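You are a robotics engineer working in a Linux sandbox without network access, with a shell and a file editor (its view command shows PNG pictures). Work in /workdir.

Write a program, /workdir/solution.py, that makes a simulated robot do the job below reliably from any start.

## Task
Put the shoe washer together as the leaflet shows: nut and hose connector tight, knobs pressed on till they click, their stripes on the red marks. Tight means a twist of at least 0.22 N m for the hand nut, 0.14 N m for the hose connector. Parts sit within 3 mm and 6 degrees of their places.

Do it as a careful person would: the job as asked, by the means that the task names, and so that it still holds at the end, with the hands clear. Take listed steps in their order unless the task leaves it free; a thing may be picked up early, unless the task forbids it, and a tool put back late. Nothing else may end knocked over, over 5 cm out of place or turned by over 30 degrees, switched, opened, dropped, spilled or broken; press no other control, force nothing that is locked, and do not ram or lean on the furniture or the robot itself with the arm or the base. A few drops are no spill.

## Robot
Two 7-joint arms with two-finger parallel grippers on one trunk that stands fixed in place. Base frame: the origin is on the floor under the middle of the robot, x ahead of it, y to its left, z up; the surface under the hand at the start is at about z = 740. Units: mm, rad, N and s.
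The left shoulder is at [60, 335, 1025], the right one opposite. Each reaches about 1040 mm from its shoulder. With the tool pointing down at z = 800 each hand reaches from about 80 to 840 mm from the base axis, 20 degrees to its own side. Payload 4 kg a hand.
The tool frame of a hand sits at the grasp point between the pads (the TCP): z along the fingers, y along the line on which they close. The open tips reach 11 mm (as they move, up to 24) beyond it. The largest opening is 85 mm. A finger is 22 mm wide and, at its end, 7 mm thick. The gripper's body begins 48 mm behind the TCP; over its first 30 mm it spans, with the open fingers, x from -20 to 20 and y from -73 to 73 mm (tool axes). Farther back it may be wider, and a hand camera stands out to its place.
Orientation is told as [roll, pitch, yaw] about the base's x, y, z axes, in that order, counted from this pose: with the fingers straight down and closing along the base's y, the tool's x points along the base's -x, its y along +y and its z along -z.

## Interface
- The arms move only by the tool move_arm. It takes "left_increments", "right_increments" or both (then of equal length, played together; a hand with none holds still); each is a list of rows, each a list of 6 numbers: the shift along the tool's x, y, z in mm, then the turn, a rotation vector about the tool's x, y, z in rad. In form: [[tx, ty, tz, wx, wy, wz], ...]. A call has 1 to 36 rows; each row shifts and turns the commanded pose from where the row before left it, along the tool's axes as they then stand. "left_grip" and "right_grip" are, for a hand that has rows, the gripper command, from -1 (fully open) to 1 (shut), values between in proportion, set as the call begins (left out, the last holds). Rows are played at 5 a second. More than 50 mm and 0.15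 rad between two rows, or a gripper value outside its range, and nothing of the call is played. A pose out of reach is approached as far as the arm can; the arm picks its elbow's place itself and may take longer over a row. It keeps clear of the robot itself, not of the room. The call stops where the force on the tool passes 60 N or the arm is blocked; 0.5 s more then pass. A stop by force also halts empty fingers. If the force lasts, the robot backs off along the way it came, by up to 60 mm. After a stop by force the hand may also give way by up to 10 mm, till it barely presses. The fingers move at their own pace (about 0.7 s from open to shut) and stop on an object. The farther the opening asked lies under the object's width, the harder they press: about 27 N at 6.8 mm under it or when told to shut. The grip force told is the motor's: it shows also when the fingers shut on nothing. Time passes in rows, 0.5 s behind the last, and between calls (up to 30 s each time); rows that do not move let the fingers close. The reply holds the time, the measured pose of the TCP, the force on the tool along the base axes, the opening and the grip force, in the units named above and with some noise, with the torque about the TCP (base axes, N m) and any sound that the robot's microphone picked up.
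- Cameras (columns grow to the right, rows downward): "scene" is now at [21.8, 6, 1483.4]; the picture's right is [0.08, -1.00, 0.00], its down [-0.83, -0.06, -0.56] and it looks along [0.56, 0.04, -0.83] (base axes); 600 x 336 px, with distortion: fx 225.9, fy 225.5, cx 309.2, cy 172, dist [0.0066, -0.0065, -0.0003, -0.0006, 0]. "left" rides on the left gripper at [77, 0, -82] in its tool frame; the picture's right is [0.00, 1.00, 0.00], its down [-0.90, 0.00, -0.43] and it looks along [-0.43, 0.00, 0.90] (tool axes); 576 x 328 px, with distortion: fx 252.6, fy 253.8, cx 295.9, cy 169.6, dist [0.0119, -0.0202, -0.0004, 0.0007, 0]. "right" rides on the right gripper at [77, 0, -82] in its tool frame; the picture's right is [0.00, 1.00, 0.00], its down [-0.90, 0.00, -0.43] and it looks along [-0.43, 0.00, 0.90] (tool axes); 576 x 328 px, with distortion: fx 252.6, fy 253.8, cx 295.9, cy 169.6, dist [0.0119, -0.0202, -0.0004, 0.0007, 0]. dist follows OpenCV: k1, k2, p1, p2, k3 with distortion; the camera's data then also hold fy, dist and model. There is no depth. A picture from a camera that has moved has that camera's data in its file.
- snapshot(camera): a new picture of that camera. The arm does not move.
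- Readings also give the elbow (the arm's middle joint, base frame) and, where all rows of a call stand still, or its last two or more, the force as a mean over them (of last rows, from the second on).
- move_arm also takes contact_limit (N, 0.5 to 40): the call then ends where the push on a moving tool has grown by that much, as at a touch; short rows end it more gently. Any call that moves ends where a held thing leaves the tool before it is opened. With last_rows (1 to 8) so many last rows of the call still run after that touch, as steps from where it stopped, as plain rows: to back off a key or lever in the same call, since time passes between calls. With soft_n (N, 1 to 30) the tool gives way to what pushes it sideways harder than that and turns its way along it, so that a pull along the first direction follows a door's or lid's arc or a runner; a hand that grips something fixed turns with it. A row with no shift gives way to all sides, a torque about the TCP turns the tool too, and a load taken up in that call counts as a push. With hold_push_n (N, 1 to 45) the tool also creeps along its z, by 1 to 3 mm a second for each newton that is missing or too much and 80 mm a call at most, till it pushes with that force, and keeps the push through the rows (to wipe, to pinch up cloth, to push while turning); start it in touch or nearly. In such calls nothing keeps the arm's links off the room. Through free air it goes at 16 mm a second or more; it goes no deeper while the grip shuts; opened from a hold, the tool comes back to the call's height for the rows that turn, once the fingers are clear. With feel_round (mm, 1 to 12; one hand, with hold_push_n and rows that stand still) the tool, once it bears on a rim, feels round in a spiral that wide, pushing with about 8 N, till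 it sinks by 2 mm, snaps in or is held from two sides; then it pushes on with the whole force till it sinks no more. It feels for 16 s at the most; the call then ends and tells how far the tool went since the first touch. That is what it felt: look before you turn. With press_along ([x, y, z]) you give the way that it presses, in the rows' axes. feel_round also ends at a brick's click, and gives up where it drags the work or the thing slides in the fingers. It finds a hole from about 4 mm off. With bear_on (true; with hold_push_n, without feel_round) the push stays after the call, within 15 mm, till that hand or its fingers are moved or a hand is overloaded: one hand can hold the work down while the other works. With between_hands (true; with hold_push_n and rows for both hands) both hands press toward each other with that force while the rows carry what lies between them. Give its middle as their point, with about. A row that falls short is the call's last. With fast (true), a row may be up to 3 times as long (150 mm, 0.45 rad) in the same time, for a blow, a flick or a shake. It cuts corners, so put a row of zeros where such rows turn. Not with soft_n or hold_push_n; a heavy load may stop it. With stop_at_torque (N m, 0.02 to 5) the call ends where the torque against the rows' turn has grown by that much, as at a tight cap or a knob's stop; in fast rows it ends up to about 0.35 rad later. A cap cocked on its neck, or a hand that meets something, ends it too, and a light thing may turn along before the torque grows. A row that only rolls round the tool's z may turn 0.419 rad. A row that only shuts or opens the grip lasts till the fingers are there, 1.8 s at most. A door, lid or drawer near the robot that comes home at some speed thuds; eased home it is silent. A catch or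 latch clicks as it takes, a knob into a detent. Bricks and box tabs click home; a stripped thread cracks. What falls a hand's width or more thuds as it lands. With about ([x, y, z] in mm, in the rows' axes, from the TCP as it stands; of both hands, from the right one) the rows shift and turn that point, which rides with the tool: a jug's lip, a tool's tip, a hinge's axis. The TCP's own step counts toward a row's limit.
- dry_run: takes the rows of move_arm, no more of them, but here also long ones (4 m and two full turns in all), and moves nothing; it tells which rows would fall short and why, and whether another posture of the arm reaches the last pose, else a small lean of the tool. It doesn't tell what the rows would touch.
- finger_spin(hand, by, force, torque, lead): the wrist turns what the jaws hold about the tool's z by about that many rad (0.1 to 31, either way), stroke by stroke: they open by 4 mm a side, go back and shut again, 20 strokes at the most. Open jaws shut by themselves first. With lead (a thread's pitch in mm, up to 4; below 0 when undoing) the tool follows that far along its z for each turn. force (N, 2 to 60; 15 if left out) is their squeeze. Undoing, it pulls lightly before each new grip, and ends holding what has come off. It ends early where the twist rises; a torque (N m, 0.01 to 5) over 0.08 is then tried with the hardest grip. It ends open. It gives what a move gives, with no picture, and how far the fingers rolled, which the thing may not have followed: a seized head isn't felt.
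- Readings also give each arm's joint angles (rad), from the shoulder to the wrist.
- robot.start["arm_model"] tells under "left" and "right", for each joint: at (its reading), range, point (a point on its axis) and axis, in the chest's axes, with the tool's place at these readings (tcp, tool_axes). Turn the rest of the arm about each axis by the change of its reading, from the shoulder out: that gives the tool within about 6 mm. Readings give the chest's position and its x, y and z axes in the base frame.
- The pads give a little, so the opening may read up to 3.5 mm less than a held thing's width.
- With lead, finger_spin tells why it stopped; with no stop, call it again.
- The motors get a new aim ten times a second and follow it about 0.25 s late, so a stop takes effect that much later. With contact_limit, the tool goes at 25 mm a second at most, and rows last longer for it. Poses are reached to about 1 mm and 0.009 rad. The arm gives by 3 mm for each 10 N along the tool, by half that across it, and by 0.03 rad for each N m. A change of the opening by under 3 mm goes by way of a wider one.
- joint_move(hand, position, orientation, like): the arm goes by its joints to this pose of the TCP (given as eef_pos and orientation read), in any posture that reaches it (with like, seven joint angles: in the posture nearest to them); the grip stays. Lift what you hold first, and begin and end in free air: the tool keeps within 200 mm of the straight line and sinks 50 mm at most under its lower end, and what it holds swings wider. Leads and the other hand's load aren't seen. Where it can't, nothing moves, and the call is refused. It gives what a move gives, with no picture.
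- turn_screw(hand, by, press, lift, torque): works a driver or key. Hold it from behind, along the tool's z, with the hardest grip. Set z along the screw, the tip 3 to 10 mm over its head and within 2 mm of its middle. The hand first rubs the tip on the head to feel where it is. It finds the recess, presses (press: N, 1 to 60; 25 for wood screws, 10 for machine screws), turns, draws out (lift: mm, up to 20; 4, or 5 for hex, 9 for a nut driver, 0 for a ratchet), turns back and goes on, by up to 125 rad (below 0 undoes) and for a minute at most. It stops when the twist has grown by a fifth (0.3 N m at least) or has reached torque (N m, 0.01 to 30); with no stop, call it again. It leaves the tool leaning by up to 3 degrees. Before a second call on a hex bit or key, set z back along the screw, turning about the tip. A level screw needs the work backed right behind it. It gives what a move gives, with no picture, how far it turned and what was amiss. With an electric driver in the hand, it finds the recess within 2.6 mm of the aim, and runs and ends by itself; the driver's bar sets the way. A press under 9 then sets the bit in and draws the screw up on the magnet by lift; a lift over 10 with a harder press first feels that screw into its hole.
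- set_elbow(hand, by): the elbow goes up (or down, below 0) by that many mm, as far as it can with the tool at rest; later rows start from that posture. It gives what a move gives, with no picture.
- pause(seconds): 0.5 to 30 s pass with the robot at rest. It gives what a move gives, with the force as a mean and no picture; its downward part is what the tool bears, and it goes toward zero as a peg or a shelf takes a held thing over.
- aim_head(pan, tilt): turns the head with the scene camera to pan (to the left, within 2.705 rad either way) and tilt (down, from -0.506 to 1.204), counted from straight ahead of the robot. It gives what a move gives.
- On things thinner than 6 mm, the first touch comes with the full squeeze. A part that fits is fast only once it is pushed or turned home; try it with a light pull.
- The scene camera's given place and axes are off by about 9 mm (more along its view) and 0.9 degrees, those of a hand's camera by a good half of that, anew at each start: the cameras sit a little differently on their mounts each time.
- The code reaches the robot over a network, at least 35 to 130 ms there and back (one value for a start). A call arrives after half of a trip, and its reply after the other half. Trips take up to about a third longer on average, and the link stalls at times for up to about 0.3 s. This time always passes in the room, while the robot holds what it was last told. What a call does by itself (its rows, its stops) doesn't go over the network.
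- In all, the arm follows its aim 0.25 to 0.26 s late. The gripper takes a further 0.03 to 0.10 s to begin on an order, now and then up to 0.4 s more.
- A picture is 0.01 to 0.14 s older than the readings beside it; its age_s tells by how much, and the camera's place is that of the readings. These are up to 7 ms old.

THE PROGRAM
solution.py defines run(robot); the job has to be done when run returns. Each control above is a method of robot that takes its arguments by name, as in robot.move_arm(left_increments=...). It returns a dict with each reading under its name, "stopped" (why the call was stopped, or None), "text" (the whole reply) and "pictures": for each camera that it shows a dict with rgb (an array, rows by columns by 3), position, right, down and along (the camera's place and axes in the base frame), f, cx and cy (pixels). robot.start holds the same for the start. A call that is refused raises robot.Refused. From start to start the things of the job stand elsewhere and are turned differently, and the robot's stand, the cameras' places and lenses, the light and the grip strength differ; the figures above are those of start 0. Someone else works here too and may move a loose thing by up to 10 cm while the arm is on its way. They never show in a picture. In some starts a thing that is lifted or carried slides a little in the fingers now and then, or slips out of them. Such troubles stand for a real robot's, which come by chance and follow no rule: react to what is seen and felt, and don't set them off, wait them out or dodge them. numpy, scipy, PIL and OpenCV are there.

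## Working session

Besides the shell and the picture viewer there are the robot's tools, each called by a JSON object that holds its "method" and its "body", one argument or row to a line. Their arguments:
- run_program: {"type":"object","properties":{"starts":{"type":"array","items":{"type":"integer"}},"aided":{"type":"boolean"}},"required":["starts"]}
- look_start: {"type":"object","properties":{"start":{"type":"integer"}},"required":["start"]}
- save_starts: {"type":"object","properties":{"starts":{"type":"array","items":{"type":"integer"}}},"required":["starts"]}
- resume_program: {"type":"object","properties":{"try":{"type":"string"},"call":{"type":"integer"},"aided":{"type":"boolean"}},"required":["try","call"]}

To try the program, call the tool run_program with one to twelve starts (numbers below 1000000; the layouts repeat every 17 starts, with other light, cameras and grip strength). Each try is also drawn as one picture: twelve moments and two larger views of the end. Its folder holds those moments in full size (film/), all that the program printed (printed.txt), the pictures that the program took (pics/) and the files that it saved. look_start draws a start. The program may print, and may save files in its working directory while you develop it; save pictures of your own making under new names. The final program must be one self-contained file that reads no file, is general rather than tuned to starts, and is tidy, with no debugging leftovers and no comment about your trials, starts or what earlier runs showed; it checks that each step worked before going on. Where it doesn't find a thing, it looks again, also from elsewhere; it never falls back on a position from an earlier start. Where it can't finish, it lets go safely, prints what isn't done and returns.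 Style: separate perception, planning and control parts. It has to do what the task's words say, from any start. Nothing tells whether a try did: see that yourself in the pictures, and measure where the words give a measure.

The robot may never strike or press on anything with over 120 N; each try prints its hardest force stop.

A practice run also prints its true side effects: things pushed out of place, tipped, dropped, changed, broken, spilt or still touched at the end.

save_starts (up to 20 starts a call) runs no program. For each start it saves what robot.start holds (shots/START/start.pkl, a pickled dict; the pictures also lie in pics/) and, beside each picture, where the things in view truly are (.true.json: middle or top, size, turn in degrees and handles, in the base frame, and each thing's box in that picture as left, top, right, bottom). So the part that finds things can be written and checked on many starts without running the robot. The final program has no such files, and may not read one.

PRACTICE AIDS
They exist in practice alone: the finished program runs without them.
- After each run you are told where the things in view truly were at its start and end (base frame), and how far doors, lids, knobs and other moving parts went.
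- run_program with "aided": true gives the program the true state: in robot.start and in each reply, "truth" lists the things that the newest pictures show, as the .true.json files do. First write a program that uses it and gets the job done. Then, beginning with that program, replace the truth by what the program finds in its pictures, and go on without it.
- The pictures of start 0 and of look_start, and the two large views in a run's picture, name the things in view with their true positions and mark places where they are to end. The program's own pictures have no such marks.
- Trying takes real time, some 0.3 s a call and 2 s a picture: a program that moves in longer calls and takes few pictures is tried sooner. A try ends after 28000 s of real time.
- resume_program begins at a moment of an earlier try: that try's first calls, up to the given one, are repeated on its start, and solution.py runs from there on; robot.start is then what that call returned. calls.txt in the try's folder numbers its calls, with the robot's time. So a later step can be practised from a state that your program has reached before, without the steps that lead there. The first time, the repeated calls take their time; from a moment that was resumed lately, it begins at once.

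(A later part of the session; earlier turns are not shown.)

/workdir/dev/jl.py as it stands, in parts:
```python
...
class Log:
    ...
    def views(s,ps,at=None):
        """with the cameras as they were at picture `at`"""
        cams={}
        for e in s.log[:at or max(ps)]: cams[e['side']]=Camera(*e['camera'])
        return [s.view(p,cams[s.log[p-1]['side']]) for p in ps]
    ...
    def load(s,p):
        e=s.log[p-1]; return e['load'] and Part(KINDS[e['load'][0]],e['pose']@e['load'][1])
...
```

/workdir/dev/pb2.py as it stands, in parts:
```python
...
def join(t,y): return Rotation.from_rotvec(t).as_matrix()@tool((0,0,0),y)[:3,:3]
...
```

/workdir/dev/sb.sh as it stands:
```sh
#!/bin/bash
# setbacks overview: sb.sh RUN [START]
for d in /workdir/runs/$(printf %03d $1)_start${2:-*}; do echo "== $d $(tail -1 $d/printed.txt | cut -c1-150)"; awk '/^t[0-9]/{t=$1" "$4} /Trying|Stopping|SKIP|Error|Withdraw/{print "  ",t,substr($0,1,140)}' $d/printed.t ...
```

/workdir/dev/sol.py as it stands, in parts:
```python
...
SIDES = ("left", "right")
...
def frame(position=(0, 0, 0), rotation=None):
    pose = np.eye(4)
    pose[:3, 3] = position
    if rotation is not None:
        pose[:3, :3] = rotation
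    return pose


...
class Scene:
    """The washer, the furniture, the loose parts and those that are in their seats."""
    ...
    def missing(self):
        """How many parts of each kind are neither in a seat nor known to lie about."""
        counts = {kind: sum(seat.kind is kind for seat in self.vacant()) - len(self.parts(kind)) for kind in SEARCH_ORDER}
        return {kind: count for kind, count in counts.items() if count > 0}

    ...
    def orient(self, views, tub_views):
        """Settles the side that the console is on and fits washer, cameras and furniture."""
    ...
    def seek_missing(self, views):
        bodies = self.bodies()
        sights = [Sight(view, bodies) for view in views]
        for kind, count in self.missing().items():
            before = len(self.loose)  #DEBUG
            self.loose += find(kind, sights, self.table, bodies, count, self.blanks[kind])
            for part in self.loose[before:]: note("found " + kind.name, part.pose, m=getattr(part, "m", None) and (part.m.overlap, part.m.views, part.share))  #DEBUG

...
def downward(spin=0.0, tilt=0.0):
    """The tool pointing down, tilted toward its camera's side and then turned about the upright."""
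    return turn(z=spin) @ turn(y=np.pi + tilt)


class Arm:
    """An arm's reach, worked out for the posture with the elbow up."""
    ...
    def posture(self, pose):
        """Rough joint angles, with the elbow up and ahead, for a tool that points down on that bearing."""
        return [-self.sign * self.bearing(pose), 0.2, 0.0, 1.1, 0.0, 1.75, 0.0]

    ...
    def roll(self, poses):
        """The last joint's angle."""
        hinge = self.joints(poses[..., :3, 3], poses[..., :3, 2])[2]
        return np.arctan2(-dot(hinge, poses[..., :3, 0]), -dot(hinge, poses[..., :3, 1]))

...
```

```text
t1716 r4194 c774 p101 seated hose connector  share=0.75 overlap=0.63 views=3.00 error=[-0.20 -0.11 -0.40 0.18]
The shoe washer is together.

start 27: the program ran to its end; ended at 1471 s after 725 calls; force stops 0; side effects: none; picture: runs/016_start27/film.png
truly, at the start (base frame, mm): shoe washer middle [456.0, -34.0, 863.0], turned -89.0 degrees; wall brush middle [499.0, 466.0, 825.0], turned 175.0 degrees; wall brush middle [478.0, 282.0, 825.0], turned -17.0 degrees; lint filter middle [565.0, 414.0, 825.0], turned -65.0 degrees; wall brush middle [575.0, 288.0, 825.0], turned -110.0 degrees; wall brush middle [276.0, -604.0, 756.0], turned -1.0 degrees; wall brush middle [684.0, -328.0, 825.0], turned -10.0 degrees; lint filter middle [363.0, -527.0, 825.0], turned -6.0 degrees; wall brush middle [618.0, -412.0, 825.0], turned 99.0 degrees; wash disc middle [312.0, 236.0, 755.0], turned -92.0 degrees; black brush ring middle [380.0, -297.0, 755.0], turned -85.0 degrees; spindle spacer middle [461.0, 205.0, 748.0], turned -121.0 degrees; orange brush ring middle [559.0, -308.0, 755.0], turned 39.0 degrees; spindle spacer middle [311.0, 464.0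, 748.0], turned 26.0 degrees; yellow brush ring middle [254.0, -256.0, 755.0], turned -90.0 degrees; soap cup middle [445.0, -383.0, 758.0], turned -95.0 degrees
truly, at the end (base frame, mm): shoe washer middle [456.0, -34.0, 863.0], turned -89.0 degrees; wall brush middle [333.0, 56.0, 910.0], turned 46.0 degrees; wall brush middle [554.0, -34.0, 910.0], turned -89.0 degrees; lint filter middle [424.0, 99.0, 910.0], turned 1.0 degrees; wall brush middle [515.0, 57.0, 910.0], turned -45.0 degrees; wall brush middle [296.0, -35.0, 910.0], turned 91.0 degrees; wall brush middle [516.0, -125.0, 910.0], turned -134.0 degrees; lint filter middle [425.0, -168.0, 910.0], turned -179.0 degrees; wall brush middle [334.0, -126.0, 910.0], turned 135.0 degrees; wash disc middle [425.0, -35.0, 819.0], turned -90.0 degrees; black brush ring middle [425.0, -34.0, 849.0], turned -90.0 degrees; orange brush ring middle [425.0, -35.0, 895.0], turned 90.0 degrees; yellow brush ring middle [425.0, -35.0, 941.0], turned -91.0 degrees; soap cup middle [615.0, -66.0, 993.0], turned -89.0 degrees; hand nut middle [425.0, -35.0, 967.0], turned -34.0 degrees; hose connector middle [616.0, -133.0, 992.0], turned 49.0 degrees
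F=[0.10 -3.70 -0.30] M=[-0.05 -0.03 0.04] w=28.00
t1414 r4185 c690 p83 stroke  resisted=False angle=-1.10 height=1.13 z=-0.33 F=[-1.80 -0.10 -0.20] M=[0.04 0.26 -0.03] w=27.80
t1424 r4230 c695 p83 stroke  resisted=False angle=-1.10 height=0.76 z=1.30 F=[0.60 0.40 3.00] M=[0.07 0.15 0.01] w=27.90
t1433 r4271 c700 p83 stroke  resisted=False angle=-1.10 height=0.38 z=-0.46 F=[5.10 1.00 0.40] M=[0.02 0.08 0.08] w=28.20
t1441 r4303 c705 p83 stroke  resisted=True angle=-0.17 height=0.23 z=-0.24 F=[-0.10 0.40 0.20] M=[-0.01 -0.07 -0.18] w=28.10
t1443 r4316 c706 p83 tighten  angle=-0.27 z=-0.20 twist=0.26 F=[-0.30 -0.70 0.00]
t1444 r4322 c707 p83 again  twist=0.24
t1448 r4330 c710 p84 washer  share=0.93 moved=[0.58 -0.27 0.10] doubt=[0.12 0.17 0.06]
t1448 r4330 c710 p84 seated hose connector  share=1.00 overlap=0.82 views=1.00 error=[0.44 0.99 -0.87 1.14]
t1462 r4348 c719 p87 washer  share=0.97 moved=[-0.92 0.68 -0.00] doubt=[0.08 0.09 0.05]
t1462 r4348 c719 p87 washer  share=0.96 moved=[-0.06 0.42 -0.03] doubt=[0.10 0.11 0.05]
t1462 r4348 c719 p87 washer  share=0.97 moved=[0.34 0.38 0.03] doubt=[0.09 0.08 0.05]
t1462 r4348 c719 p87 seated hand nut  share=0.80 overlap=0.53 views=3.00 error=[0.74 0.68 -0.62 3.22]
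t1462 r4348 c719 p87 seated wall brush  share=0.85 overlap=0.81 views=2.42 error=[-1.03 0.49 0.62 -3.04]
t1462 r4348 c719 p87 seated wall brush  share=0.85 overlap=0.89 views=1.40 error=[1.44 -0.94 0.63 2.06]
t1462 r4349 c719 p87 seated wall brush  share=0.81 overlap=0.84 views=2.56 error=[1.70 -0.66 -0.06 2.42]
t1462 r4349 c719 p87 seated wall brush  share=0.84 overlap=0.84 views=2.62 error=[0.63 -0.12 0.63 0.29]
t1462 r4349 c719 p87 seated wall brush  share=0.84 overlap=0.82 views=2.50 error=[0.63 -0.93 1.46 3.32]
t1462 r4349 c719 p87 seated wall brush  share=0.81 overlap=0.80 views=2.51 error=[0.54 -0.88 1.34 -1.43]
t1462 r4349 c719 p87 seated lint filter  share=0.76 overlap=0.91 views=2.93 error=[0.09 -1.02 0.08 1.62]
t1462 r4350 c719 p87 seated lint filter  share=0.77 overlap=0.68 views=2.83 error=[0.07 -0.18 0.17 0.31]
t1462 r4350 c719 p87 seated knob  share=0.92 overlap=0.83 views=3.00 error=[-0.11 0.30 -0.25 5.06]
t1462 r4350 c719 p87 seated knob  share=0.96 overlap=0.84 views=3.00 error=[-0.13 0.61 -0.30 0.00]
t1462 r4351 c719 p87 seated soap cup  share=0.94 overlap=0.43 views=3.00 error=[-0.51 0.36 -0.54 0.02]
t1462 r4351 c719 p87 seated hose connector  share=0.90 overlap=0.57 views=2.01 error=[-0.66 0.16 -0.16 0.58]
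The shoe washer is together.

start 28: the program ran to its end; ended at 26 s after 227 calls; force stops 0; side effects: none; picture: runs/016_start28/film.png
truly, at the start (base frame, mm): shoe washer middle [585.0, 163.0, 863.0], turned -89.0 degrees; wall brush middle [438.0, 803.0, 756.0], turned 13.0 degrees; wall brush middle [538.0, 684.0, 755.0], turned 149.0 degrees; lint filter middle [763.0, 515.0, 825.0], turned 0.0 degrees; wall brush middle [626.0, 456.0, 825.0], turned 59.0 degrees; wall brush middle [574.0, -200.0, 825.0], turned 67.0 degrees; wall brush middle [467.0, -161.0, 825.0], turned -170.0 degrees; lint filter middle [432.0, -317.0, 825.0], turned 178.0 degrees; wall brush middle [748.0, -195.0, 825.0], turned 72.0 degrees; wash disc middle [500.0, 420.0, 755.0], turned -87.0 degrees; black brush ring middle [542.0, -67.0, 755.0], turned -80.0 degrees; spindle spacer middle [775.0, 438.0, 748.0], turned -176.0 degrees; orange brush ring middle [679.0, -77.0, 755.0], turned 1.0 degrees; spindle spacer middle [692.0, 405.0, 748.0], turned -8.0 degrees; yellow brush ring middle [422.0, -75.0, 755.0], turned -100.0 degrees; soap cup middle [891.0, -49.0, 758.0], turned 162.0 degrees
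truly, at the end (base frame, mm): shoe washer middle [585.0, 163.0, 863.0], turned -89.0 degrees; wall brush middle [438.0, 803.0, 756.0], turned 13.0 degrees; wall brush middle [538.0, 684.0, 755.0], turned 149.0 degrees; lint filter middle [763.0, 515.0, 825.0], turned 0.0 degrees; wall brush middle [626.0, 456.0, 825.0], turned 59.0 degrees; wall brush middle [574.0, -200.0, 825.0], turned 67.0 degrees; wall brush middle [467.0, -161.0, 825.0], turned -170.0 degrees; lint filter middle [432.0, -317.0, 825.0], turned 178.0 degrees; wall brush middle [748.0, -195.0, 825.0], turned 72.0 degrees; wash disc middle [500.0, 420.0, 755.0], turned -87.0 degrees; black brush ring middle [542.0, -67.0, 755.0], turned -80.0 degrees; spindle spacer middle [775.0, 438.0, 748.0], turned -176.0 degrees; orange brush ring middle [679.0, -77.0, 755.0], turned 1.0 degrees; spindle spacer middle [692.0, 405.0, 748.0], turned -8.0 degrees; yellow brush ring middle [422.0, -75.0, 755.0], turned -100.0 degrees; soap cup middle [891.0, -49.0, 758.0], turned 162.0 degrees
4, 15, 16, 17, 18, 19, 20, 21, 22, 23 (row 9: joint 6, 7 at its end (1 is at the shoulder); short by 7.0 mm and 0.157 rad; another posture of the arm reaches the last pose)
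t0 r400 c221 p0 dry run @[389.6, 197.1, 1095.8] yaw -22.0 lean 180 text=left hand would fall short: row 9, 10, 11, 12, 13, 14, 15, 16, 17, 18, 19, 20, 21, 22, 23 (row 9: joint 6, 7 at its end (1 is at the shoulder); short by 7.0 mm and 0.157 rad; another posture of the arm reaches the last pose)
t0 r401 c222 p0 dry run @[389.6, 197.1, 1095.8] yaw -22.0 lean 180 text=left hand would fall short: row 9, 10, 11, 12, 13, 14, 15, 16, 17, 18, 19, 20, 21, 22, 23 (row 9: joint 6, 7 at its end (1 is at the shoulder); short by 7.0 mm and 0.157 rad; another posture of the arm reaches the last pose)
t0 r401 c222 p0 no way @[389.6, 197.1, 1095.8] yaw -22.0 lean 180 side=left q=[1.87 -0.52 1.33 1.53 0.51 1.73 2.65]
t0 r402 c223 p0 dry run @[385.2, 598.4, 1119.8] yaw 0.0 lean 169 text=left hand would fall short: row 8, 9, 10, 11, 12, 13, 14, 15, 16, 17, 18, 19, 20, 21, 22, 23 (row 8: joint 6, 7 at its end (1 is at the shoulder); short by 10.0 mm and 0.122 rad; another posture of the arm reaches the last pose)
t0 r403 c224 p0 dry run @[385.2, 598.4, 1119.8] yaw -0.0 lean 169 text=left hand would fall short: row 8, 9, 10, 11, 12, 13, 14, 15, 16, 17, 18, 19, 20, 21, 22, 23, 24 (row 8: joint 6, 7 at its end (1 is at the shoulder); short by 3.0 mm and 0.035 rad; another posture of the arm reaches the last pose)
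t0 r404 c225 p0 dry run @[385.2, 598.4, 1119.8] yaw -0.0 lean 169 text=left hand would fall short: row 8, 9, 10, 11, 12, 13, 14, 15, 16, 17, 18, 19, 20, 21, 22, 23, 24 (row 8: joint 6, 7 at its end (1 is at the shoulder); short by 3.0 mm and 0.035 rad; another posture of the arm reaches the last pose)
t0 r405 c226 p0 dry run @[385.2, 598.4, 1119.8] yaw -0.0 lean 169 text=left hand would fall short: row 8, 9, 10, 11, 12, 13, 14, 15, 16, 17, 18, 19, 20, 21, 22, 23, 24 (row 8: joint 6, 7 at its end (1 is at the shoulder); short by 3.0 mm and 0.035 rad; another posture of the arm reaches the last pose)
t0 r405 c226 p0 no way @[385.2, 598.4, 1119.8] yaw -0.0 lean 169 side=left q=[1.87 -0.52 1.33 1.53 0.51 1.73 2.65]
Withdrawing: the left hand found no way to its rest.
Not fitted: wash disc, black brush ring, spacer, orange brush ring, spacer, yellow brush ring, hand nut, wall brush, wall brush, wall brush, wall brush, wall brush, wall brush, lint filter, lint filter, knob, knob, soap cup, hose connector.

start 29: the program ran to its end; ended at 1847 s after 888 calls; force stops 0; side effects: none; picture: runs/016_start29/film.png
truly, at the start (base frame, mm): shoe washer middle [411.0, -5.0, 863.0], turned -89.0 degrees; wall brush middle [448.0, 225.0, 825.0], turned 83.0 degrees; wall brush middle [418.0, 348.0, 825.0], turned 52.0 degrees; lint filter middle [263.0, 491.0, 825.0], turned -117.0 degrees; wall brush middle [427.0, 524.0, 825.0], turned 82.0 degrees; wall brush middle [625.0, -449.0, 756.0], turned -88.0 degrees; wall brush middle [250.0, -469.0, 825.0], turned 92.0 degrees; lint filter middle [375.0, -340.0, 825.0], turned -33.0 degrees; wall brush middle [720.0, -379.0, 756.0], turned -94.0 degrees; wash disc middle [288.0, 278.0, 755.0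], turned -86.0 degrees; black brush ring middle [400.0, -234.0, 755.0], turned -80.0 degrees; spindle spacer middle [556.0, 322.0, 748.0], turned 32.0 degrees; orange brush ring middle [648.0, -248.0, 755.0], turned -71.0 degrees; spindle spacer middle [660.0, 114.0, 748.0], turned -78.0 degrees; yellow brush ring middle [256.0, -233.0, 755.0], turned -84.0 degrees; soap cup middle [491.0, -322.0, 758.0], turned -87.0 degrees
truly, at the end (base frame, mm): shoe washer middle [411.0, -5.0, 863.0], turned -89.0 degrees; wall brush middle [250.0, -8.0, 910.0], turned 91.0 degrees; wall brush middle [468.0, 88.0, 910.0], turned -43.0 degrees; lint filter middle [376.0, 129.0, 910.0], turned 1.0 degrees; wall brush middle [286.0, 84.0, 910.0], turned 46.0 degrees; wall brush middle [289.0, -98.0, 910.0], turned 136.0 degrees; wall brush middle [472.0, -94.0, 910.0], turned -134.0 degrees; lint filter middle [382.0, -139.0, 910.0], turned -179.0 degrees; wall brush middle [508.0, -2.0, 910.0], turned -89.0 degrees; wash disc middle [379.0, -5.0, 819.0], turned -179.0 degrees; black brush ring middle [379.0, -5.0, 849.0], turned -89.0 degrees; orange brush ring middle [379.0, -5.0, 895.0], turned 1.0 degrees; yellow brush ring middle [379.0, -5.0, 941.0], turned -90.0 degrees; soap cup middle [570.0, -34.0, 993.0], turned -89.0 degrees; hand nut middle [379.0, -5.0, 967.0], turned 7.0 degrees; hose connector middle [571.0, -101.0, 992.0], turned 96.0 degrees
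t1803 r4836 c844 p96 stroke  resisted=True angle=0.12 height=0.38 z=0.65 F=[0.00 1.60 1.10] M=[-0.02 0.04 -0.09] w=28.10
t1804 r4843 c845 p96 tighten  angle=0.02 z=0.44 twist=0.16 F=[-3.10 2.40 -0.50]
t1805 r4850 c846 p96 tighten  angle=-0.03 z=0.45 twist=0.15 F=[-2.80 2.00 1.00]
t1807 r4858 c847 p96 tighten  angle=-0.08 z=0.43 twist=0.20 F=[-2.90 2.20 0.70]
t1808 r4864 c848 p96 tighten  angle=-0.13 z=0.47 twist=0.22 F=[-2.20 0.70 -0.30]
t1809 r4872 c849 p96 tighten  angle=-0.18 z=0.47 twist=0.21 F=[-3.10 1.70 -0.90]
t1810 r4880 c850 p96 tighten  angle=-0.23 z=0.36 twist=0.27 F=[-3.10 1.70 2.70]
t1811 r4888 c851 p96 again  twist=0.25
t1815 r4898 c854 p97 washer  share=0.99 moved=[0.03 0.38 0.12] doubt=[0.17 0.14 0.08]
t1815 r4898 c854 p97 seated hose connector  share=0.91 overlap=0.82 views=1.00 error=[0.44 -0.28 -0.93 -0.36]
t1838 r4921 c865 p100 washer  share=0.96 moved=[0.09 0.56 0.05] doubt=[0.08 0.09 0.05]
t1838 r4921 c865 p100 washer  share=0.92 moved=[0.48 0.44 0.04] doubt=[0.08 0.08 0.05]
t1838 r4921 c865 p100 washer  share=0.92 moved=[0.29 0.57 -0.02] doubt=[0.09 0.11 0.05]
t1838 r4921 c865 p100 seated hand nut  share=0.82 overlap=0.68 views=3.00 error=[0.19 0.60 -1.19 11.62]
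t1838 r4922 c865 p100 seated wall brush  share=0.80 overlap=0.83 views=2.69 error=[-0.58 1.08 -2.07 -3.69]
t1838 r4922 c865 p100 seated wall brush  share=0.70 overlap=0.85 views=2.71 error=[-0.64 0.19 0.22 -0.49]
t1838 r4922 c865 p100 seated wall brush  share=0.67 overlap=0.83 views=2.88 error=[-0.02 -1.12 0.64 -2.59]
t1838 r4922 c865 p100 seated wall brush  share=0.76 overlap=0.81 views=2.58 error=[0.70 -0.77 0.19 2.49]
t1838 r4923 c865 p100 seated wall brush  share=0.66 overlap=0.81 views=2.53 error=[-0.04 -0.54 0.54 2.18]
t1838 r4923 c865 p100 seated wall brush  share=0.60 overlap=0.88 views=2.06 error=[0.69 -0.90 0.24 0.81]
t1838 r4923 c865 p100 seated lint filter  share=0.63 overlap=0.89 views=2.67 error=[1.09 -0.56 -0.35 5.15]
t1838 r4923 c865 p100 seated lint filter  share=0.63 overlap=0.88 views=2.84 error=[-0.32 -0.69 0.77 -3.52]
t1838 r4924 c865 p100 seated knob  share=0.92 overlap=0.91 views=3.00 error=[0.23 0.67 -0.46 -1.49]
t1838 r4924 c865 p100 seated knob  share=0.94 overlap=0.90 views=3.00 error=[0.25 0.76 -0.33 0.68]
t1838 r4924 c865 p100 seated soap cup  share=0.96 overlap=0.72 views=2.79 error=[-0.30 -0.45 -0.32 -0.24]
t1838 r4924 c865 p100 seated hose connector  share=0.95 overlap=0.64 views=2.00 error=[0.65 -0.47 -0.19 -0.18]
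The shoe washer is together.

start 31: the program ran to its end; ended at 1672 s after 801 calls; force stops 0; side effects: none; picture: runs/016_start31/film.png
truly, at the start (base frame, mm): shoe washer middle [482.0, 0.0, 863.0], turned -90.0 degrees; wall brush middle [389.0, 541.0, 825.0], turned -39.0 degrees; wall brush middle [387.0, 414.0, 835.0], turned -91.0 degrees; lint filter middle [625.0, 466.0, 825.0], turned -168.0 degrees; wall brush middle [521.0, 272.0, 756.0], turned -178.0 degrees; wall brush middle [416.0, -572.0, 755.0], turned 2.0 degrees; wall brush middle [498.0, -559.0, 755.0], turned 36.0 degrees; lint filter middle [485.0, -479.0, 825.0], turned 11.0 degrees; wall brush middle [668.0, -380.0, 825.0], turned 93.0 degrees; wash disc middle [386.0, 257.0, 755.0], turned -175.0 degrees; black brush ring middle [506.0, -249.0, 755.0], turned -79.0 degrees; spindle spacer middle [609.0, 322.0, 748.0], turned 102.0 degrees; orange brush ring middle [690.0, -286.0, 755.0], turned -171.0 degrees; spindle spacer middle [463.0, 526.0, 748.0], turned -100.0 degrees; yellow brush ring middle [333.0, -276.0, 755.0], turned -97.0 degrees; soap cup middle [591.0, -306.0, 758.0], turned -91.0 degrees
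truly, at the end (base frame, mm): shoe washer middle [481.0, 0.0, 863.0], turned -90.0 degrees; wall brush middle [359.0, 91.0, 910.0], turned 45.0 degrees; wall brush middle [541.0, 91.0, 910.0], turned -45.0 degrees; lint filter middle [450.0, 134.0, 910.0], turned 0.0 degrees; wall brush middle [580.0, 0.0, 910.0], turned -90.0 degrees; wall brush middle [321.0, 0.0, 910.0], turned 90.0 degrees; wall brush middle [541.0, -92.0, 910.0], turned -135.0 degrees; lint filter middle [450.0, -134.0, 910.0], turned 180.0 degrees; wall brush middle [359.0, -91.0, 910.0], turned 135.0 degrees; wash disc middle [450.0, 0.0, 819.0], turned -180.0 degrees; black brush ring middle [450.0, 0.0, 849.0], turned -90.0 degrees; orange brush ring middle [450.0, 0.0, 895.0], turned -90.0 degrees; yellow brush ring middle [450.0, 0.0, 941.0], turned -91.0 degrees; soap cup middle [640.0, -33.0, 993.0], turned 0.0 degrees; hand nut middle [450.0, 0.0, 967.0], turned 4.0 degrees; hose connector middle [640.0, -100.0, 992.0], turned 57.0 degrees
 M=[0.01 -0.05 -0.05] w=28.60
t1621 r4170 c772 p102 stroke  resisted=False angle=-2.40 height=1.41 z=1.99 F=[0.30 -3.40 0.10] M=[0.02 -0.04 0.05] w=28.40
t1634 r4235 c777 p102 stroke  resisted=False angle=-2.40 height=0.66 z=0.58 F=[2.70 2.50 0.20] M=[-0.06 0.06 0.06] w=28.30
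t1643 r4264 c782 p102 stroke  resisted=True angle=0.32 height=0.56 z=1.39 F=[-0.30 -0.60 0.80] M=[-0.01 -0.01 -0.18] w=28.10
t1644 r4272 c783 p102 tighten  angle=0.22 z=1.38 twist=0.23 F=[-3.10 -2.50 2.00]
t1645 r4278 c784 p102 again  twist=0.20
t1646 r4285 c785 p102 tighten  angle=0.17 z=1.38 twist=0.25 F=[-3.40 -3.40 1.80]
t1648 r4292 c786 p102 again  twist=0.24
t1651 r4302 c789 p103 washer  share=0.92 moved=[0.50 0.21 -0.10] doubt=[0.10 0.12 0.05]
t1651 r4302 c789 p103 seated hose connector  share=1.00 overlap=0.77 views=1.00 error=[0.32 0.48 -1.58 0.00]
t1664 r4318 c798 p106 washer  share=0.94 moved=[0.19 0.30 0.03] doubt=[0.09 0.09 0.05]
t1664 r4318 c798 p106 washer  share=0.95 moved=[0.59 -0.11 0.01] doubt=[0.08 0.08 0.05]
t1664 r4318 c798 p106 washer  share=0.94 moved=[0.08 0.51 -0.01] doubt=[0.10 0.10 0.05]
t1664 r4318 c798 p106 seated hand nut  share=0.74 overlap=0.62 views=3.00 error=[0.32 -0.37 -1.01 9.09]
t1664 r4318 c798 p106 seated wall brush  share=0.66 overlap=0.90 views=1.99 error=[0.33 -1.15 0.79 2.44]
t1664 r4319 c798 p106 seated wall brush  share=0.80 overlap=0.83 views=2.68 error=[-0.93 -0.56 -0.88 -1.72]
t1664 r4319 c798 p106 seated wall brush  share=0.70 overlap=0.82 views=2.69 error=[-0.43 0.12 0.14 -3.39]
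t1664 r4319 c798 p106 seated wall brush  share=0.62 overlap=0.84 views=2.89 error=[-0.05 -1.44 1.05 0.11]
t1664 r4319 c798 p106 seated wall brush  share=0.76 overlap=0.81 views=2.68 error=[0.35 0.57 0.08 1.71]
t1664 r4319 c798 p106 seated wall brush  share=0.74 overlap=0.80 views=2.53 error=[0.43 -0.05 0.73 1.78]
t1664 r4320 c798 p106 seated lint filter  share=0.60 overlap=0.89 views=2.22 error=[-0.30 -0.78 0.57 -1.83]
t1664 r4320 c798 p106 seated lint filter  share=0.62 overlap=0.86 views=2.89 error=[0.14 -0.79 1.70 -4.18]
t1664 r4320 c798 p106 seated knob  share=0.92 overlap=0.87 views=3.00 error=[0.16 0.20 -0.16 -0.09]
t1664 r4321 c798 p106 seated knob  share=0.91 overlap=0.88 views=3.00 error=[0.34 0.35 -0.17 0.52]
t1664 r4321 c798 p106 seated soap cup  share=0.96 overlap=0.73 views=2.74 error=[0.16 -0.45 -0.40 -0.27]
t1664 r4321 c798 p106 seated hose connector  share=0.84 overlap=0.56 views=2.00 error=[-0.34 0.17 0.40 -0.32]
The shoe washer is together.

start 19: the program did not end by itself; ended at 124 s after 80 calls; force stops 0; side effects: none; picture: runs/016_start19/film.png
truly, at the start (base frame, mm): shoe washer middle [409.0, -64.0, 863.0], turned -94.0 degrees; wall brush middle [570.0, 319.0, 825.0], turned -103.0 degrees; wall brush middle [538.0, 258.0, 825.0], turned -23.0 degrees; lint filter middle [660.0, 133.0, 825.0], turned 116.0 degrees; wall brush middle [494.0, 476.0, 825.0], turned 71.0 degrees; wall brush middle [240.0, -526.0, 825.0], turned 103.0 degrees; wall brush middle [288.0, -415.0, 825.0], turned -33.0 degrees; lint filter middle [370.0, -523.0, 825.0], turned 33.0 degrees; wall brush middle [652.0, -397.0, 825.0], turned 86.0 degrees; wash disc middle [296.0, 207.0, 755.0], turned -97.0 degrees; black brush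 ring middle [400.0, -300.0, 755.0], turned -90.0 degrees; spindle spacer middle [422.0, 206.0, 748.0], turned -66.0 degrees; orange brush ring middle [553.0, -306.0, 755.0], turned -97.0 degrees; spindle spacer middle [342.0, 442.0, 748.0], turned -113.0 degrees; yellow brush ring middle [290.0, -308.0, 755.0], turned 80.0 degrees; hand nut middle [576.0, 152.0, 751.0], turned -62.0 degrees
truly, at the end (base frame, mm): shoe washer middle [409.0, -64.0, 863.0], turned -94.0 degrees; wall brush middle [570.0, 319.0, 825.0], turned -103.0 degrees; wall brush middle [538.0, 258.0, 825.0], turned -23.0 degrees; lint filter middle [660.0, 133.0, 825.0], turned 116.0 degrees; wall brush middle [494.0, 476.0, 825.0], turned 71.0 degrees; wall brush middle [240.0, -526.0, 825.0], turned 103.0 degrees; wall brush middle [288.0, -415.0, 825.0], turned -33.0 degrees; lint filter middle [370.0, -523.0, 825.0], turned 33.0 degrees; wall brush middle [652.0, -397.0, 825.0], turned 86.0 degrees; wash disc middle [296.0, 207.0, 755.0], turned -97.0 degrees; black brush ring middle [400.0, -300.0, 755.0], turned -90.0 degrees; spindle spacer middle [422.0, 206.0, 748.0], turned -66.0 degrees; orange brush ring middle [553.0, -306.0, 755.0], turned -97.0 degrees; spindle spacer middle [342.0, 442.0, 748.0], turned -113.0 degrees; yellow brush ring middle [290.0, -308.0, 755.0], turned 80.0 degrees; hand nut middle [576.0, 152.0, 751.0], turned -62.0 degrees
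t43 r40 c18 p3 calibrated @[377.3, -62.4, 740.0] yaw -3.6 lean 0 share=0.94
t99 r108 c58 p15 calibrated @[377.0, -62.1, 740.0] yaw -3.5 lean 0 share=0.93
t124 r143 c82 p23 orient @[377.2, -62.2, 740.0] yaw -3.7 lean 0 share=0.93 mounts=[[1.96 -4.56 1.48 -0.02 0.00 0.10] [-2.36 -0.49 -11.09 -0.48 0.55 0.14]]
t124 r159 c82 p23 found wall brush @[288.0, -415.0, 740.0] yaw -31.9 lean 0 m=[0.88 6.96 0.80]
t124 r159 c82 p23 found wall brush @[494.9, 477.1, 740.0] yaw 70.1 lean 0 m=[0.93 4.72 0.85]
t124 r159 c82 p23 found wall brush @[537.6, 257.9, 740.0] yaw -23.0 lean 0 m=[0.86 3.99 0.78]
t124 r159 c82 p23 found wall brush @[240.6, -525.4, 740.0] yaw 102.0 lean 0 m=[0.86 2.37 0.68]
t124 r159 c82 p23 found wall brush @[652.1, -397.5, 740.0] yaw 85.4 lean 0 m=[0.90 2.38 0.82]
t124 r159 c82 p23 found wall brush @[570.6, 318.6, 740.0] yaw -101.0 lean 0 m=[0.82 2.24 0.84]
t124 r163 c82 p23 found lint filter @[660.0, 134.5, 740.0] yaw 116.0 lean 0 m=[0.81 2.72 0.84]
t124 r163 c82 p23 found lint filter @[369.2, -522.6, 740.0] yaw 31.8 lean 0 m=[0.72 3.82 0.69]
t124 r165 c82 p23 found black brush ring @[400.0, -300.0, 740.0] yaw -88.3 lean 0 m=[0.87 5.33 0.83]
t124 r167 c82 p23 found orange brush ring @[553.1, -306.4, 740.0] yaw 174.7 lean 0 m=[0.85 4.35 0.96]
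t124 r168 c82 p23 found yellow brush ring @[289.3, -307.9, 740.0] yaw -6.4 lean 0 m=[0.87 6.45 0.98]
t124 r171 c82 p23 found wash disc @[296.0, 207.5, 740.0] yaw -7.0 lean 0 m=[0.91 5.87 0.98]
t124 r173 c82 p23 found hand nut @[575.6, 152.3, 740.0] yaw 165.0 lean 0 m=[0.77 4.00 0.92]
t124 r184 c82 p23 found soap cup @[679.2, -31.1, 740.0] yaw 25.2 lean 0 m=[0.83 2.00 0.99]

start 23: the program ran to its end; ended at 1924 s after 912 calls; force stops 0; side effects: none; picture: runs/016_start23/film.png
truly, at the start (base frame, mm): shoe washer middle [432.0, 0.0, 863.0], turned -90.0 degrees; wall brush middle [316.0, 516.0, 825.0], turned 38.0 degrees; wall brush middle [611.0, 375.0, 825.0], turned -40.0 degrees; lint filter middle [386.0, 525.0, 825.0], turned -42.0 degrees; wall brush middle [583.0, 202.0, 825.0], turned 104.0 degrees; wall brush middle [367.0, -332.0, 825.0], turned -113.0 degrees; wall brush middle [680.0, -299.0, 825.0], turned 16.0 degrees; lint filter middle [740.0, -131.0, 825.0], turned 91.0 degrees; wall brush middle [396.0, -471.0, 825.0], turned 157.0 degrees; wash disc middle [297.0, 272.0, 755.0], turned -75.0 degrees; black brush ring middle [405.0, -228.0, 755.0], turned 103.0 degrees; spindle spacer middle [474.0, 218.0, 748.0], turned -23.0 degrees; orange brush ring middle [543.0, -287.0, 755.0], turned -124.0 degrees; spindle spacer middle [608.0, 480.0, 748.0], turned 87.0 degrees; yellow brush ring middle [269.0, -237.0, 755.0], turned 84.0 degrees; soap cup middle [270.0, -333.0, 758.0], turned -70.0 degrees
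truly, at the end (base frame, mm): shoe washer middle [432.0, 0.0, 863.0], turned -90.0 degrees; wall brush middle [491.0, 91.0, 910.0], turned -45.0 degrees; wall brush middle [270.0, 0.0, 910.0], turned 90.0 degrees; lint filter middle [400.0, 135.0, 910.0], turned 0.0 degrees; wall brush middle [309.0, 91.0, 910.0], turned 45.0 degrees; wall brush middle [529.0, -1.0, 910.0], turned -90.0 degrees; wall brush middle [308.0, -91.0, 910.0], turned 135.0 degrees; lint filter middle [399.0, -135.0, 910.0], turned 180.0 degrees; wall brush middle [491.0, -92.0, 910.0], turned -135.0 degrees; wash disc middle [400.0, 0.0, 819.0], turned -89.0 degrees; black brush ring middle [400.0, 0.0, 849.0], turned 85.0 degrees; orange brush ring middle [400.0, 0.0, 895.0], turned -90.0 degrees; yellow brush ring middle [400.0, 0.0, 941.0], turned 89.0 degrees; soap cup middle [590.0, -33.0, 993.0], turned 0.0 degrees; hand nut middle [400.0, 0.0, 967.0], turned 7.0 degrees; hose connector middle [590.0, -100.0, 992.0], turned -28.0 degrees
p112 stroke  resisted=False angle=-1.10 height=0.58 z=0.60 F=[0.00 0.70 -0.10] M=[-0.03 0.03 0.00] w=27.90
t1880 r4577 c893 p112 stroke  resisted=True angle=0.24 height=0.34 z=0.68 F=[-0.70 -0.50 0.70] M=[0.00 0.03 -0.10] w=28.80
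t1882 r4582 c894 p112 tighten  angle=0.14 z=0.69 twist=0.05 F=[1.90 2.10 -0.10]
t1883 r4589 c895 p112 stroke  resisted=True angle=-0.12 height=0.25 z=0.61 F=[-0.60 0.80 0.00] M=[-0.03 0.11 -0.19] w=28.10
t1884 r4595 c896 p112 tighten  angle=-0.22 z=0.59 twist=0.20 F=[0.70 -0.50 -0.20]
t1886 r4601 c897 p112 tighten  angle=-0.27 z=0.59 twist=0.27 F=[0.70 -0.30 0.30]
t1887 r4605 c898 p112 again  twist=0.27
t1890 r4612 c901 p113 washer  share=0.98 moved=[0.14 0.17 -0.04] doubt=[0.10 0.10 0.05]
t1890 r4612 c901 p113 seated hose connector  share=0.93 overlap=0.85 views=1.00 error=[0.67 0.06 -0.98 0.40]
t1915 r4636 c912 p116 washer  share=0.98 moved=[-0.06 -0.31 -0.02] doubt=[0.08 0.09 0.05]
t1915 r4636 c912 p116 washer  share=0.95 moved=[-0.34 -0.41 -0.00] doubt=[0.07 0.07 0.05]
t1915 r4636 c912 p116 washer  share=0.98 moved=[0.08 -0.67 -0.07] doubt=[0.10 0.09 0.05]
t1915 r4636 c912 p116 seated hand nut  share=0.79 overlap=0.72 views=3.00 error=[-0.63 0.36 -1.41 0.37]
t1915 r4636 c912 p116 seated wall brush  share=0.67 overlap=0.85 views=2.25 error=[0.21 0.22 1.26 2.00]
t1915 r4637 c912 p116 seated wall brush  share=0.81 overlap=0.90 views=2.07 error=[-0.80 -0.87 0.48 -3.06]
t1915 r4637 c912 p116 seated wall brush  share=0.72 overlap=0.86 views=2.65 error=[1.83 0.64 0.55 3.71]
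t1915 r4637 c912 p116 seated wall brush  share=0.81 overlap=0.85 views=2.85 error=[0.32 0.10 0.75 1.96]
t1915 r4637 c912 p116 seated wall brush  share=0.82 overlap=0.83 views=2.54 error=[0.68 -0.85 0.48 -1.72]
t1915 r4637 c912 p116 seated wall brush  share=0.74 overlap=0.82 views=2.64 error=[-0.22 -0.07 -0.25 -3.30]
t1915 r4638 c912 p116 seated lint filter  share=0.71 overlap=0.90 views=2.66 error=[0.11 -0.33 0.29 -1.21]
t1915 r4638 c912 p116 seated lint filter  share=0.79 overlap=0.85 views=2.85 error=[1.56 -0.63 2.08 3.01]
t1915 r4638 c912 p116 seated knob  share=0.83 overlap=0.93 views=2.03 error=[0.03 -0.57 0.09 -3.94]
t1915 r4638 c912 p116 seated knob  share=0.87 overlap=0.92 views=3.00 error=[0.03 -0.69 -0.07 -0.48]
t1915 r4639 c912 p116 seated soap cup  share=0.99 overlap=0.81 views=3.00 error=[-0.08 -0.09 -0.58 0.18]
t1915 r4639 c912 p116 seated hose connector  share=0.93 overlap=0.74 views=3.00 error=[-0.51 -0.04 -0.29 -0.27]
The shoe washer is together.
```

```bash
cd /workdir; ls runs | tail -14 | tr '\n' ' '; echo; ls runs/016_start19; tail -5 runs/016_start19/calls.txt | cut -c1-200; tail -3 runs/016_start19/printed.txt | cut -c1-200; echo; head -12 runs/016_start28/printed.txt | cut -c1-260; dev/sb.sh 16 | cut -c1-130
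```

```text
014_start9 015_start0 016_start18 016_start19 016_start20 016_start21 016_start22 016_start23 016_start24 016_start25 016_start27 016_start28 016_start29 016_start31 
calls.txt
film
film.png
log.pkl
pics
printed.txt
solution.py
76 121.6 s move_arm
77 121.7 s snapshot
78 121.8 s dry_run
79 124.1 s move_arm
80 124.2 s snapshot
t124 r171 c82 p23 found wash disc @[296.0, 207.5, 740.0] yaw -7.0 lean 0 m=[0.91 5.87 0.98]
t124 r173 c82 p23 found hand nut @[575.6, 152.3, 740.0] yaw 165.0 lean 0 m=[0.77 4.00 0.92]
t124 r184 c82 p23 found soap cup @[679.2, -31.1, 740.0] yaw 25.2 lean 0 m=[0.83 2.00 0.99]

t0 r1 c2 p0 UNWIND @[400.5, 367.2, 1136.9] yaw 180.0 lean 180 side=left q=[1.87 -0.52 1.33 1.53 0.51 1.73 2.65]
t0 r1 c3 p0 dry run @[462.5, 374.5, 1095.8] yaw 6.6 lean 180 text=left hand would fall short: row 13, 14, 15, 16, 17, 18, 19, 20, 21, 22, 23, 24, 25, 26, 27, 28, 29, 30, 31 (row 13: joint 6, 7 at its end (1 is at the shoulder); short by 2.0 mm and 0.087 rad; a
t0 r2 c4 p0 dry run @[462.5, 374.5, 1095.8] yaw 6.6 lean 180 text=left hand would fall short: row 13, 14, 15, 16, 17, 18, 19, 20, 21, 22, 23, 24, 25, 26, 27, 28, 29, 30, 31 (row 13: joint 6, 7 at its end (1 is at the shoulder); short by 2.0 mm and 0.087 rad; a
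t0 r2 c5 p0 dry run @[462.5, 374.5, 1095.8] yaw 6.6 lean 180 text=left hand would fall short: row 13, 14, 15, 16, 17, 18, 19, 20, 21, 22, 23, 24, 25, 26, 27, 28, 29, 30, 31 (row 13: joint 6, 7 at its end (1 is at the shoulder); short by 2.0 mm and 0.087 rad; a
t0 r3 c6 p0 dry run @[462.5, 374.5, 1095.8] yaw 6.6 lean 180 text=left hand would fall short: row 13, 14, 15, 16, 17, 18, 19, 20, 21, 22, 23, 24, 25, 26, 27, 28, 29, 30, 31 (row 13: joint 6, 7 at its end (1 is at the shoulder); short by 2.0 mm and 0.087 rad; a
t0 r3 c6 p0 no way @[462.5, 374.5, 1095.8] yaw 6.6 lean 180 side=left q=[1.87 -0.52 1.33 1.53 0.51 1.73 2.65]
t0 r3 c7 p0 dry run @[412.8, 368.7, 1095.8] yaw 6.6 lean 180 text=left hand would fall short: row 14, 15, 16, 17, 18, 19, 20, 21, 22, 23, 24, 25, 26, 27, 28, 29, 30, 31 (row 14: joint 6, 7 at its end (1 is at the shoulder); short by 1.0 mm and 0.122 rad; anoth
t0 r4 c8 p0 dry run @[412.8, 368.7, 1095.8] yaw 6.6 lean 180 text=left hand would fall short: row 14, 15, 16, 17, 18, 19, 20, 21, 22, 23, 24, 25, 26, 27, 28, 29, 30, 31 (row 14: joint 6, 7 at its end (1 is at the shoulder); short by 1.0 mm and 0.122 rad; anoth
t0 r4 c9 p0 dry run @[412.8, 368.7, 1095.8] yaw 6.6 lean 180 text=left hand would fall short: row 14, 15, 16, 17, 18, 19, 20, 21, 22, 23, 24, 25, 26, 27, 28, 29, 30, 31 (row 14: joint 6, 7 at its end (1 is at the shoulder); short by 1.0 mm and 0.122 rad; anoth
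t0 r5 c10 p0 dry run @[412.8, 368.7, 1095.8] yaw 6.6 lean 180 text=left hand would fall short: row 14, 15, 16, 17, 18, 19, 20, 21, 22, 23, 24, 25, 26, 27, 28, 29, 30, 31 (row 14: joint 6, 7 at its end (1 is at the shoulder); short by 1.0 mm and 0.122 rad; anot
t0 r5 c10 p0 no way @[412.8, 368.7, 1095.8] yaw 6.6 lean 180 side=left q=[1.87 -0.52 1.33 1.53 0.51 1.73 2.65]
t0 r5 c11 p0 dry run @[391.8, 559.3, 1095.8] yaw 35.3 lean 180 text=left hand would fall short: row 13, 14, 15, 16, 17, 18, 19, 20, 21, 22, 23, 24, 25, 26, 27, 28, 29, 30 (row 13: joint 6, 7 at its end (1 is at the shoulder); short by 4.0 mm and 0.052 rad; ano
== /workdir/runs/016_start18 t120 r482 c80 p23 found hose connector @[404.8, -353.3, 740.0] yaw -137.2 lean 0 m=[0.77 4.00 0.88]
== /workdir/runs/016_start19 t124 r184 c82 p23 found soap cup @[679.2, -31.1, 740.0] yaw 25.2 lean 0 m=[0.83 2.00 0.99]
== /workdir/runs/016_start20 The shoe washer is together.
   t290 p35 Trying again: the fingers missed the spacer.
   t841 p62 Trying again: the wall brush left the fingers.
== /workdir/runs/016_start21 The shoe washer is together.
   t1618 p102 Trying again: the fingers missed the soap cup.
== /workdir/runs/016_start22 The shoe washer is together.
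== /workdir/runs/016_start23 The shoe washer is together.
   t358 p33 Trying again: the orange brush ring left the fingers.
   t754 p49 Trying again: the wall brush left the fingers.
   t1068 p67 Trying again: the wall brush didn't go in.
   t1113 p71 Trying again: the wall brush wasn't where it had been.
== /workdir/runs/016_start24 The shoe washer is together.
== /workdir/runs/016_start25 The shoe washer is together.
   t1174 p74 Trying again: the wall brush wasn't where it had been.
== /workdir/runs/016_start27 The shoe washer is together.
== /workdir/runs/016_start28 Not fitted: wash disc, black brush ring, spacer, orange brush ring, spacer, yellow brush ring, hand n
   t0 p0 Stopping: the left hand found no way to its rest.
   t0 p0 Withdrawing: the left hand found no way to its rest.
   t0 p0 Withdrawing: the left hand found no way to its rest.
   t0 p0 Withdrawing: the left hand found no way to its rest.
== /workdir/runs/016_start29 The shoe washer is together.
== /workdir/runs/016_start31 The shoe washer is together.
   t790 p58 Trying again: the wall brush wasn't where it had been.
```

```bash
cd /workdir; free -m; nproc; cat /sys/fs/cgroup/memory.max /sys/fs/cgroup/memory.peak /sys/fs/cgroup/memory.events 2>/dev/null; dmesg 2>/dev/null | grep -i -E "oom|killed" | tail -5 | cut -c1-200; cd dev; export OMP_NUM_THREADS=1 OPENBLAS_NUM_THREADS=1; cat > r1.py <<'EOF'
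from jl import *
import resource,sys
def rss(): return resource.getrusage(resource.RUSAGE_SELF).ru_maxrss//1024
print('base',rss())
L=Log(16,int(sys.argv[1])); vs=L.views(range(1,24)); print('views',rss())
sc=Scene(L.log[-1]['washer']); tub=[vs[i] for i in (0,1,2,12,13,14)]; own=[v for v in vs if v not in tub]
sc.orient(own,tub); print('orient',rss())
sc.seek_missing(own); print('seek',rss(), sc.missing())
print([len(v.rated) for v in vs])
EOF
python3 r1.py 19 | cut -c1-130 | tail -14; python3 - <<'EOF'
from ds import *
for n in range(17):
    st=pickle.load(open(f'/workdir/shots/{n}/start.pkl','rb')); row=[]
    for s in SIDES:
        a=Arm(s,st); q=np.array(st[s+'_joint angles']); T=frame(st[s+'_eef_pos'],Rotation.from_euler('xyz',st[s+'_orientation']).as_matrix())@downward()
        row.append(f"z{T[2,3]:.0f} w{abs(q[0]-a.posture(T)[0]):.1f} q2 {q[1]:5.2f} q7 {q[6]:5.2f} roll {a.roll(T):5.2f}")
    print(n,' | '.join(row))
EOF
```

```text
               total        used        free      shared  buff/cache   available
Mem:            3984         290        3777          13          81        3693
Swap:              0           0           0
2
t0 r14 c0 p0 found lint filter @[369.0, -522.3, 740.0] yaw 32.6 lean 0 m=[0.72 3.83 0.71]
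t0 r15 c0 p0 found black brush ring @[400.0, -300.0, 740.0] yaw -88.5 lean 0 m=[0.86 5.34 0.85]
t0 r15 c0 p0 found orange brush ring @[553.1, -306.4, 740.0] yaw -4.9 lean 0 m=[0.85 4.35 0.94]
t0 r16 c0 p0 found yellow brush ring @[289.1, -307.6, 740.0] yaw -98.1 lean 0 m=[0.87 6.45 1.00]
t0 r17 c0 p0 found wash disc @[296.0, 207.5, 740.0] yaw -97.0 lean 0 m=[0.91 5.87 0.98]
t0 r18 c0 p0 found hand nut @[575.6, 152.3, 740.0] yaw -63.5 lean 0 m=[0.77 4.00 0.93]
t0 r20 c0 p0 found soap cup @[679.2, -31.1, 740.0] yaw -154.6 lean 0 m=[0.83 2.00 0.99]
t0 r21 c0 p0 found hose connector @[696.9, -232.4, 740.0] yaw 13.5 lean 0 m=[0.81 4.00 0.88]
t0 r22 c0 p0 found knob @[341.0, 514.5, 740.0] yaw 146.3 lean 0 m=[0.84 7.00 0.85]
t0 r22 c0 p0 found knob @[383.2, -388.8, 740.0] yaw 5.4 lean 0 m=[0.84 6.00 0.88]
t0 r23 c0 p0 found spacer @[341.2, 442.3, 740.0] yaw 170.8 lean 0 m=[0.80 7.00 0.97]
t0 r23 c0 p0 found spacer @[421.3, 206.8, 740.0] yaw 179.2 lean 0 m=[0.77 5.25 1.00]
seek 511 {}
[5, 8, 6, 17, 19, 18, 16, 16, 17, 16, 16, 16, 8, 8, 6, 20, 19, 19, 20, 17, 16, 17, 16]
0 z1096 w0.5 q2  0.27 q7  2.57 roll  2.72 | z1142 w0.7 q2  0.23 q7  2.62 roll -2.80
1 z1141 w0.3 q2  0.20 q7  2.69 roll  2.75 | z1147 w0.7 q2  0.23 q7  2.62 roll -2.80
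2 z1162 w0.1 q2  0.14 q7  2.50 roll  2.49 | z1145 w1.1 q2  0.46 q7  2.35 roll -2.88
3 z1162 w0.0 q2  0.09 q7  2.56 roll  2.54 | z1054 w0.5 q2  0.51 q7  2.52 roll -2.84
4 z1140 w0.5 q2  0.20 q7  2.67 roll  2.77 | z1136 w0.7 q2  0.23 q7  2.61 roll -2.78
5 z1104 w0.5 q2  0.26 q7  2.59 roll  2.72 | z1062 w0.5 q2  0.41 q7  2.67 roll -2.92
6 z1082 w0.6 q2  0.32 q7  2.49 roll  2.71 | z1152 w0.4 q2  0.23 q7  2.63 roll -2.74
7 z1105 w1.0 q2  0.46 q7  2.32 roll  2.81 | z1160 w0.0 q2  0.15 q7  2.50 roll -2.49
8 z1108 w2.1 q2 -0.59 q7  2.49 roll  3.14 | z1128 w0.2 q2  0.37 q7  2.50 roll -2.59
9 z1116 w0.5 q2  0.19 q7  2.68 roll  2.79 | z1074 w0.8 q2  0.32 q7  2.49 roll -2.76
10 z1089 w0.3 q2  0.36 q7  2.48 roll  2.60 | z1105 w1.0 q2  0.34 q7  2.47 roll -2.81
11 z1133 w0.8 q2  0.36 q7 -2.57 roll -2.92 | z1140 w0.0 q2  0.26 q7  2.41 roll -2.39
12 z1060 w0.6 q2  0.35 q7  2.76 roll  3.00 | z1102 w0.4 q2  0.32 q7  2.51 roll -2.66
13 z1098 w0.4 q2  0.24 q7  2.62 roll  2.74 | z1114 w0.6 q2  0.29 q7  2.53 roll -2.73
14 z1121 w0.5 q2  0.23 q7  2.62 roll  2.75 | z1156 w0.2 q2  0.10 q7  2.52 roll -2.53
15 z1066 w0.9 q2  0.52 q7  2.56 roll  3.06 | z1109 w0.0 q2  0.30 q7  2.38 roll -2.36
16 z1094 w0.7 q2  0.46 q7  2.59 roll  2.97 | z1115 w0.3 q2  0.34 q7  2.50 roll -2.62
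```

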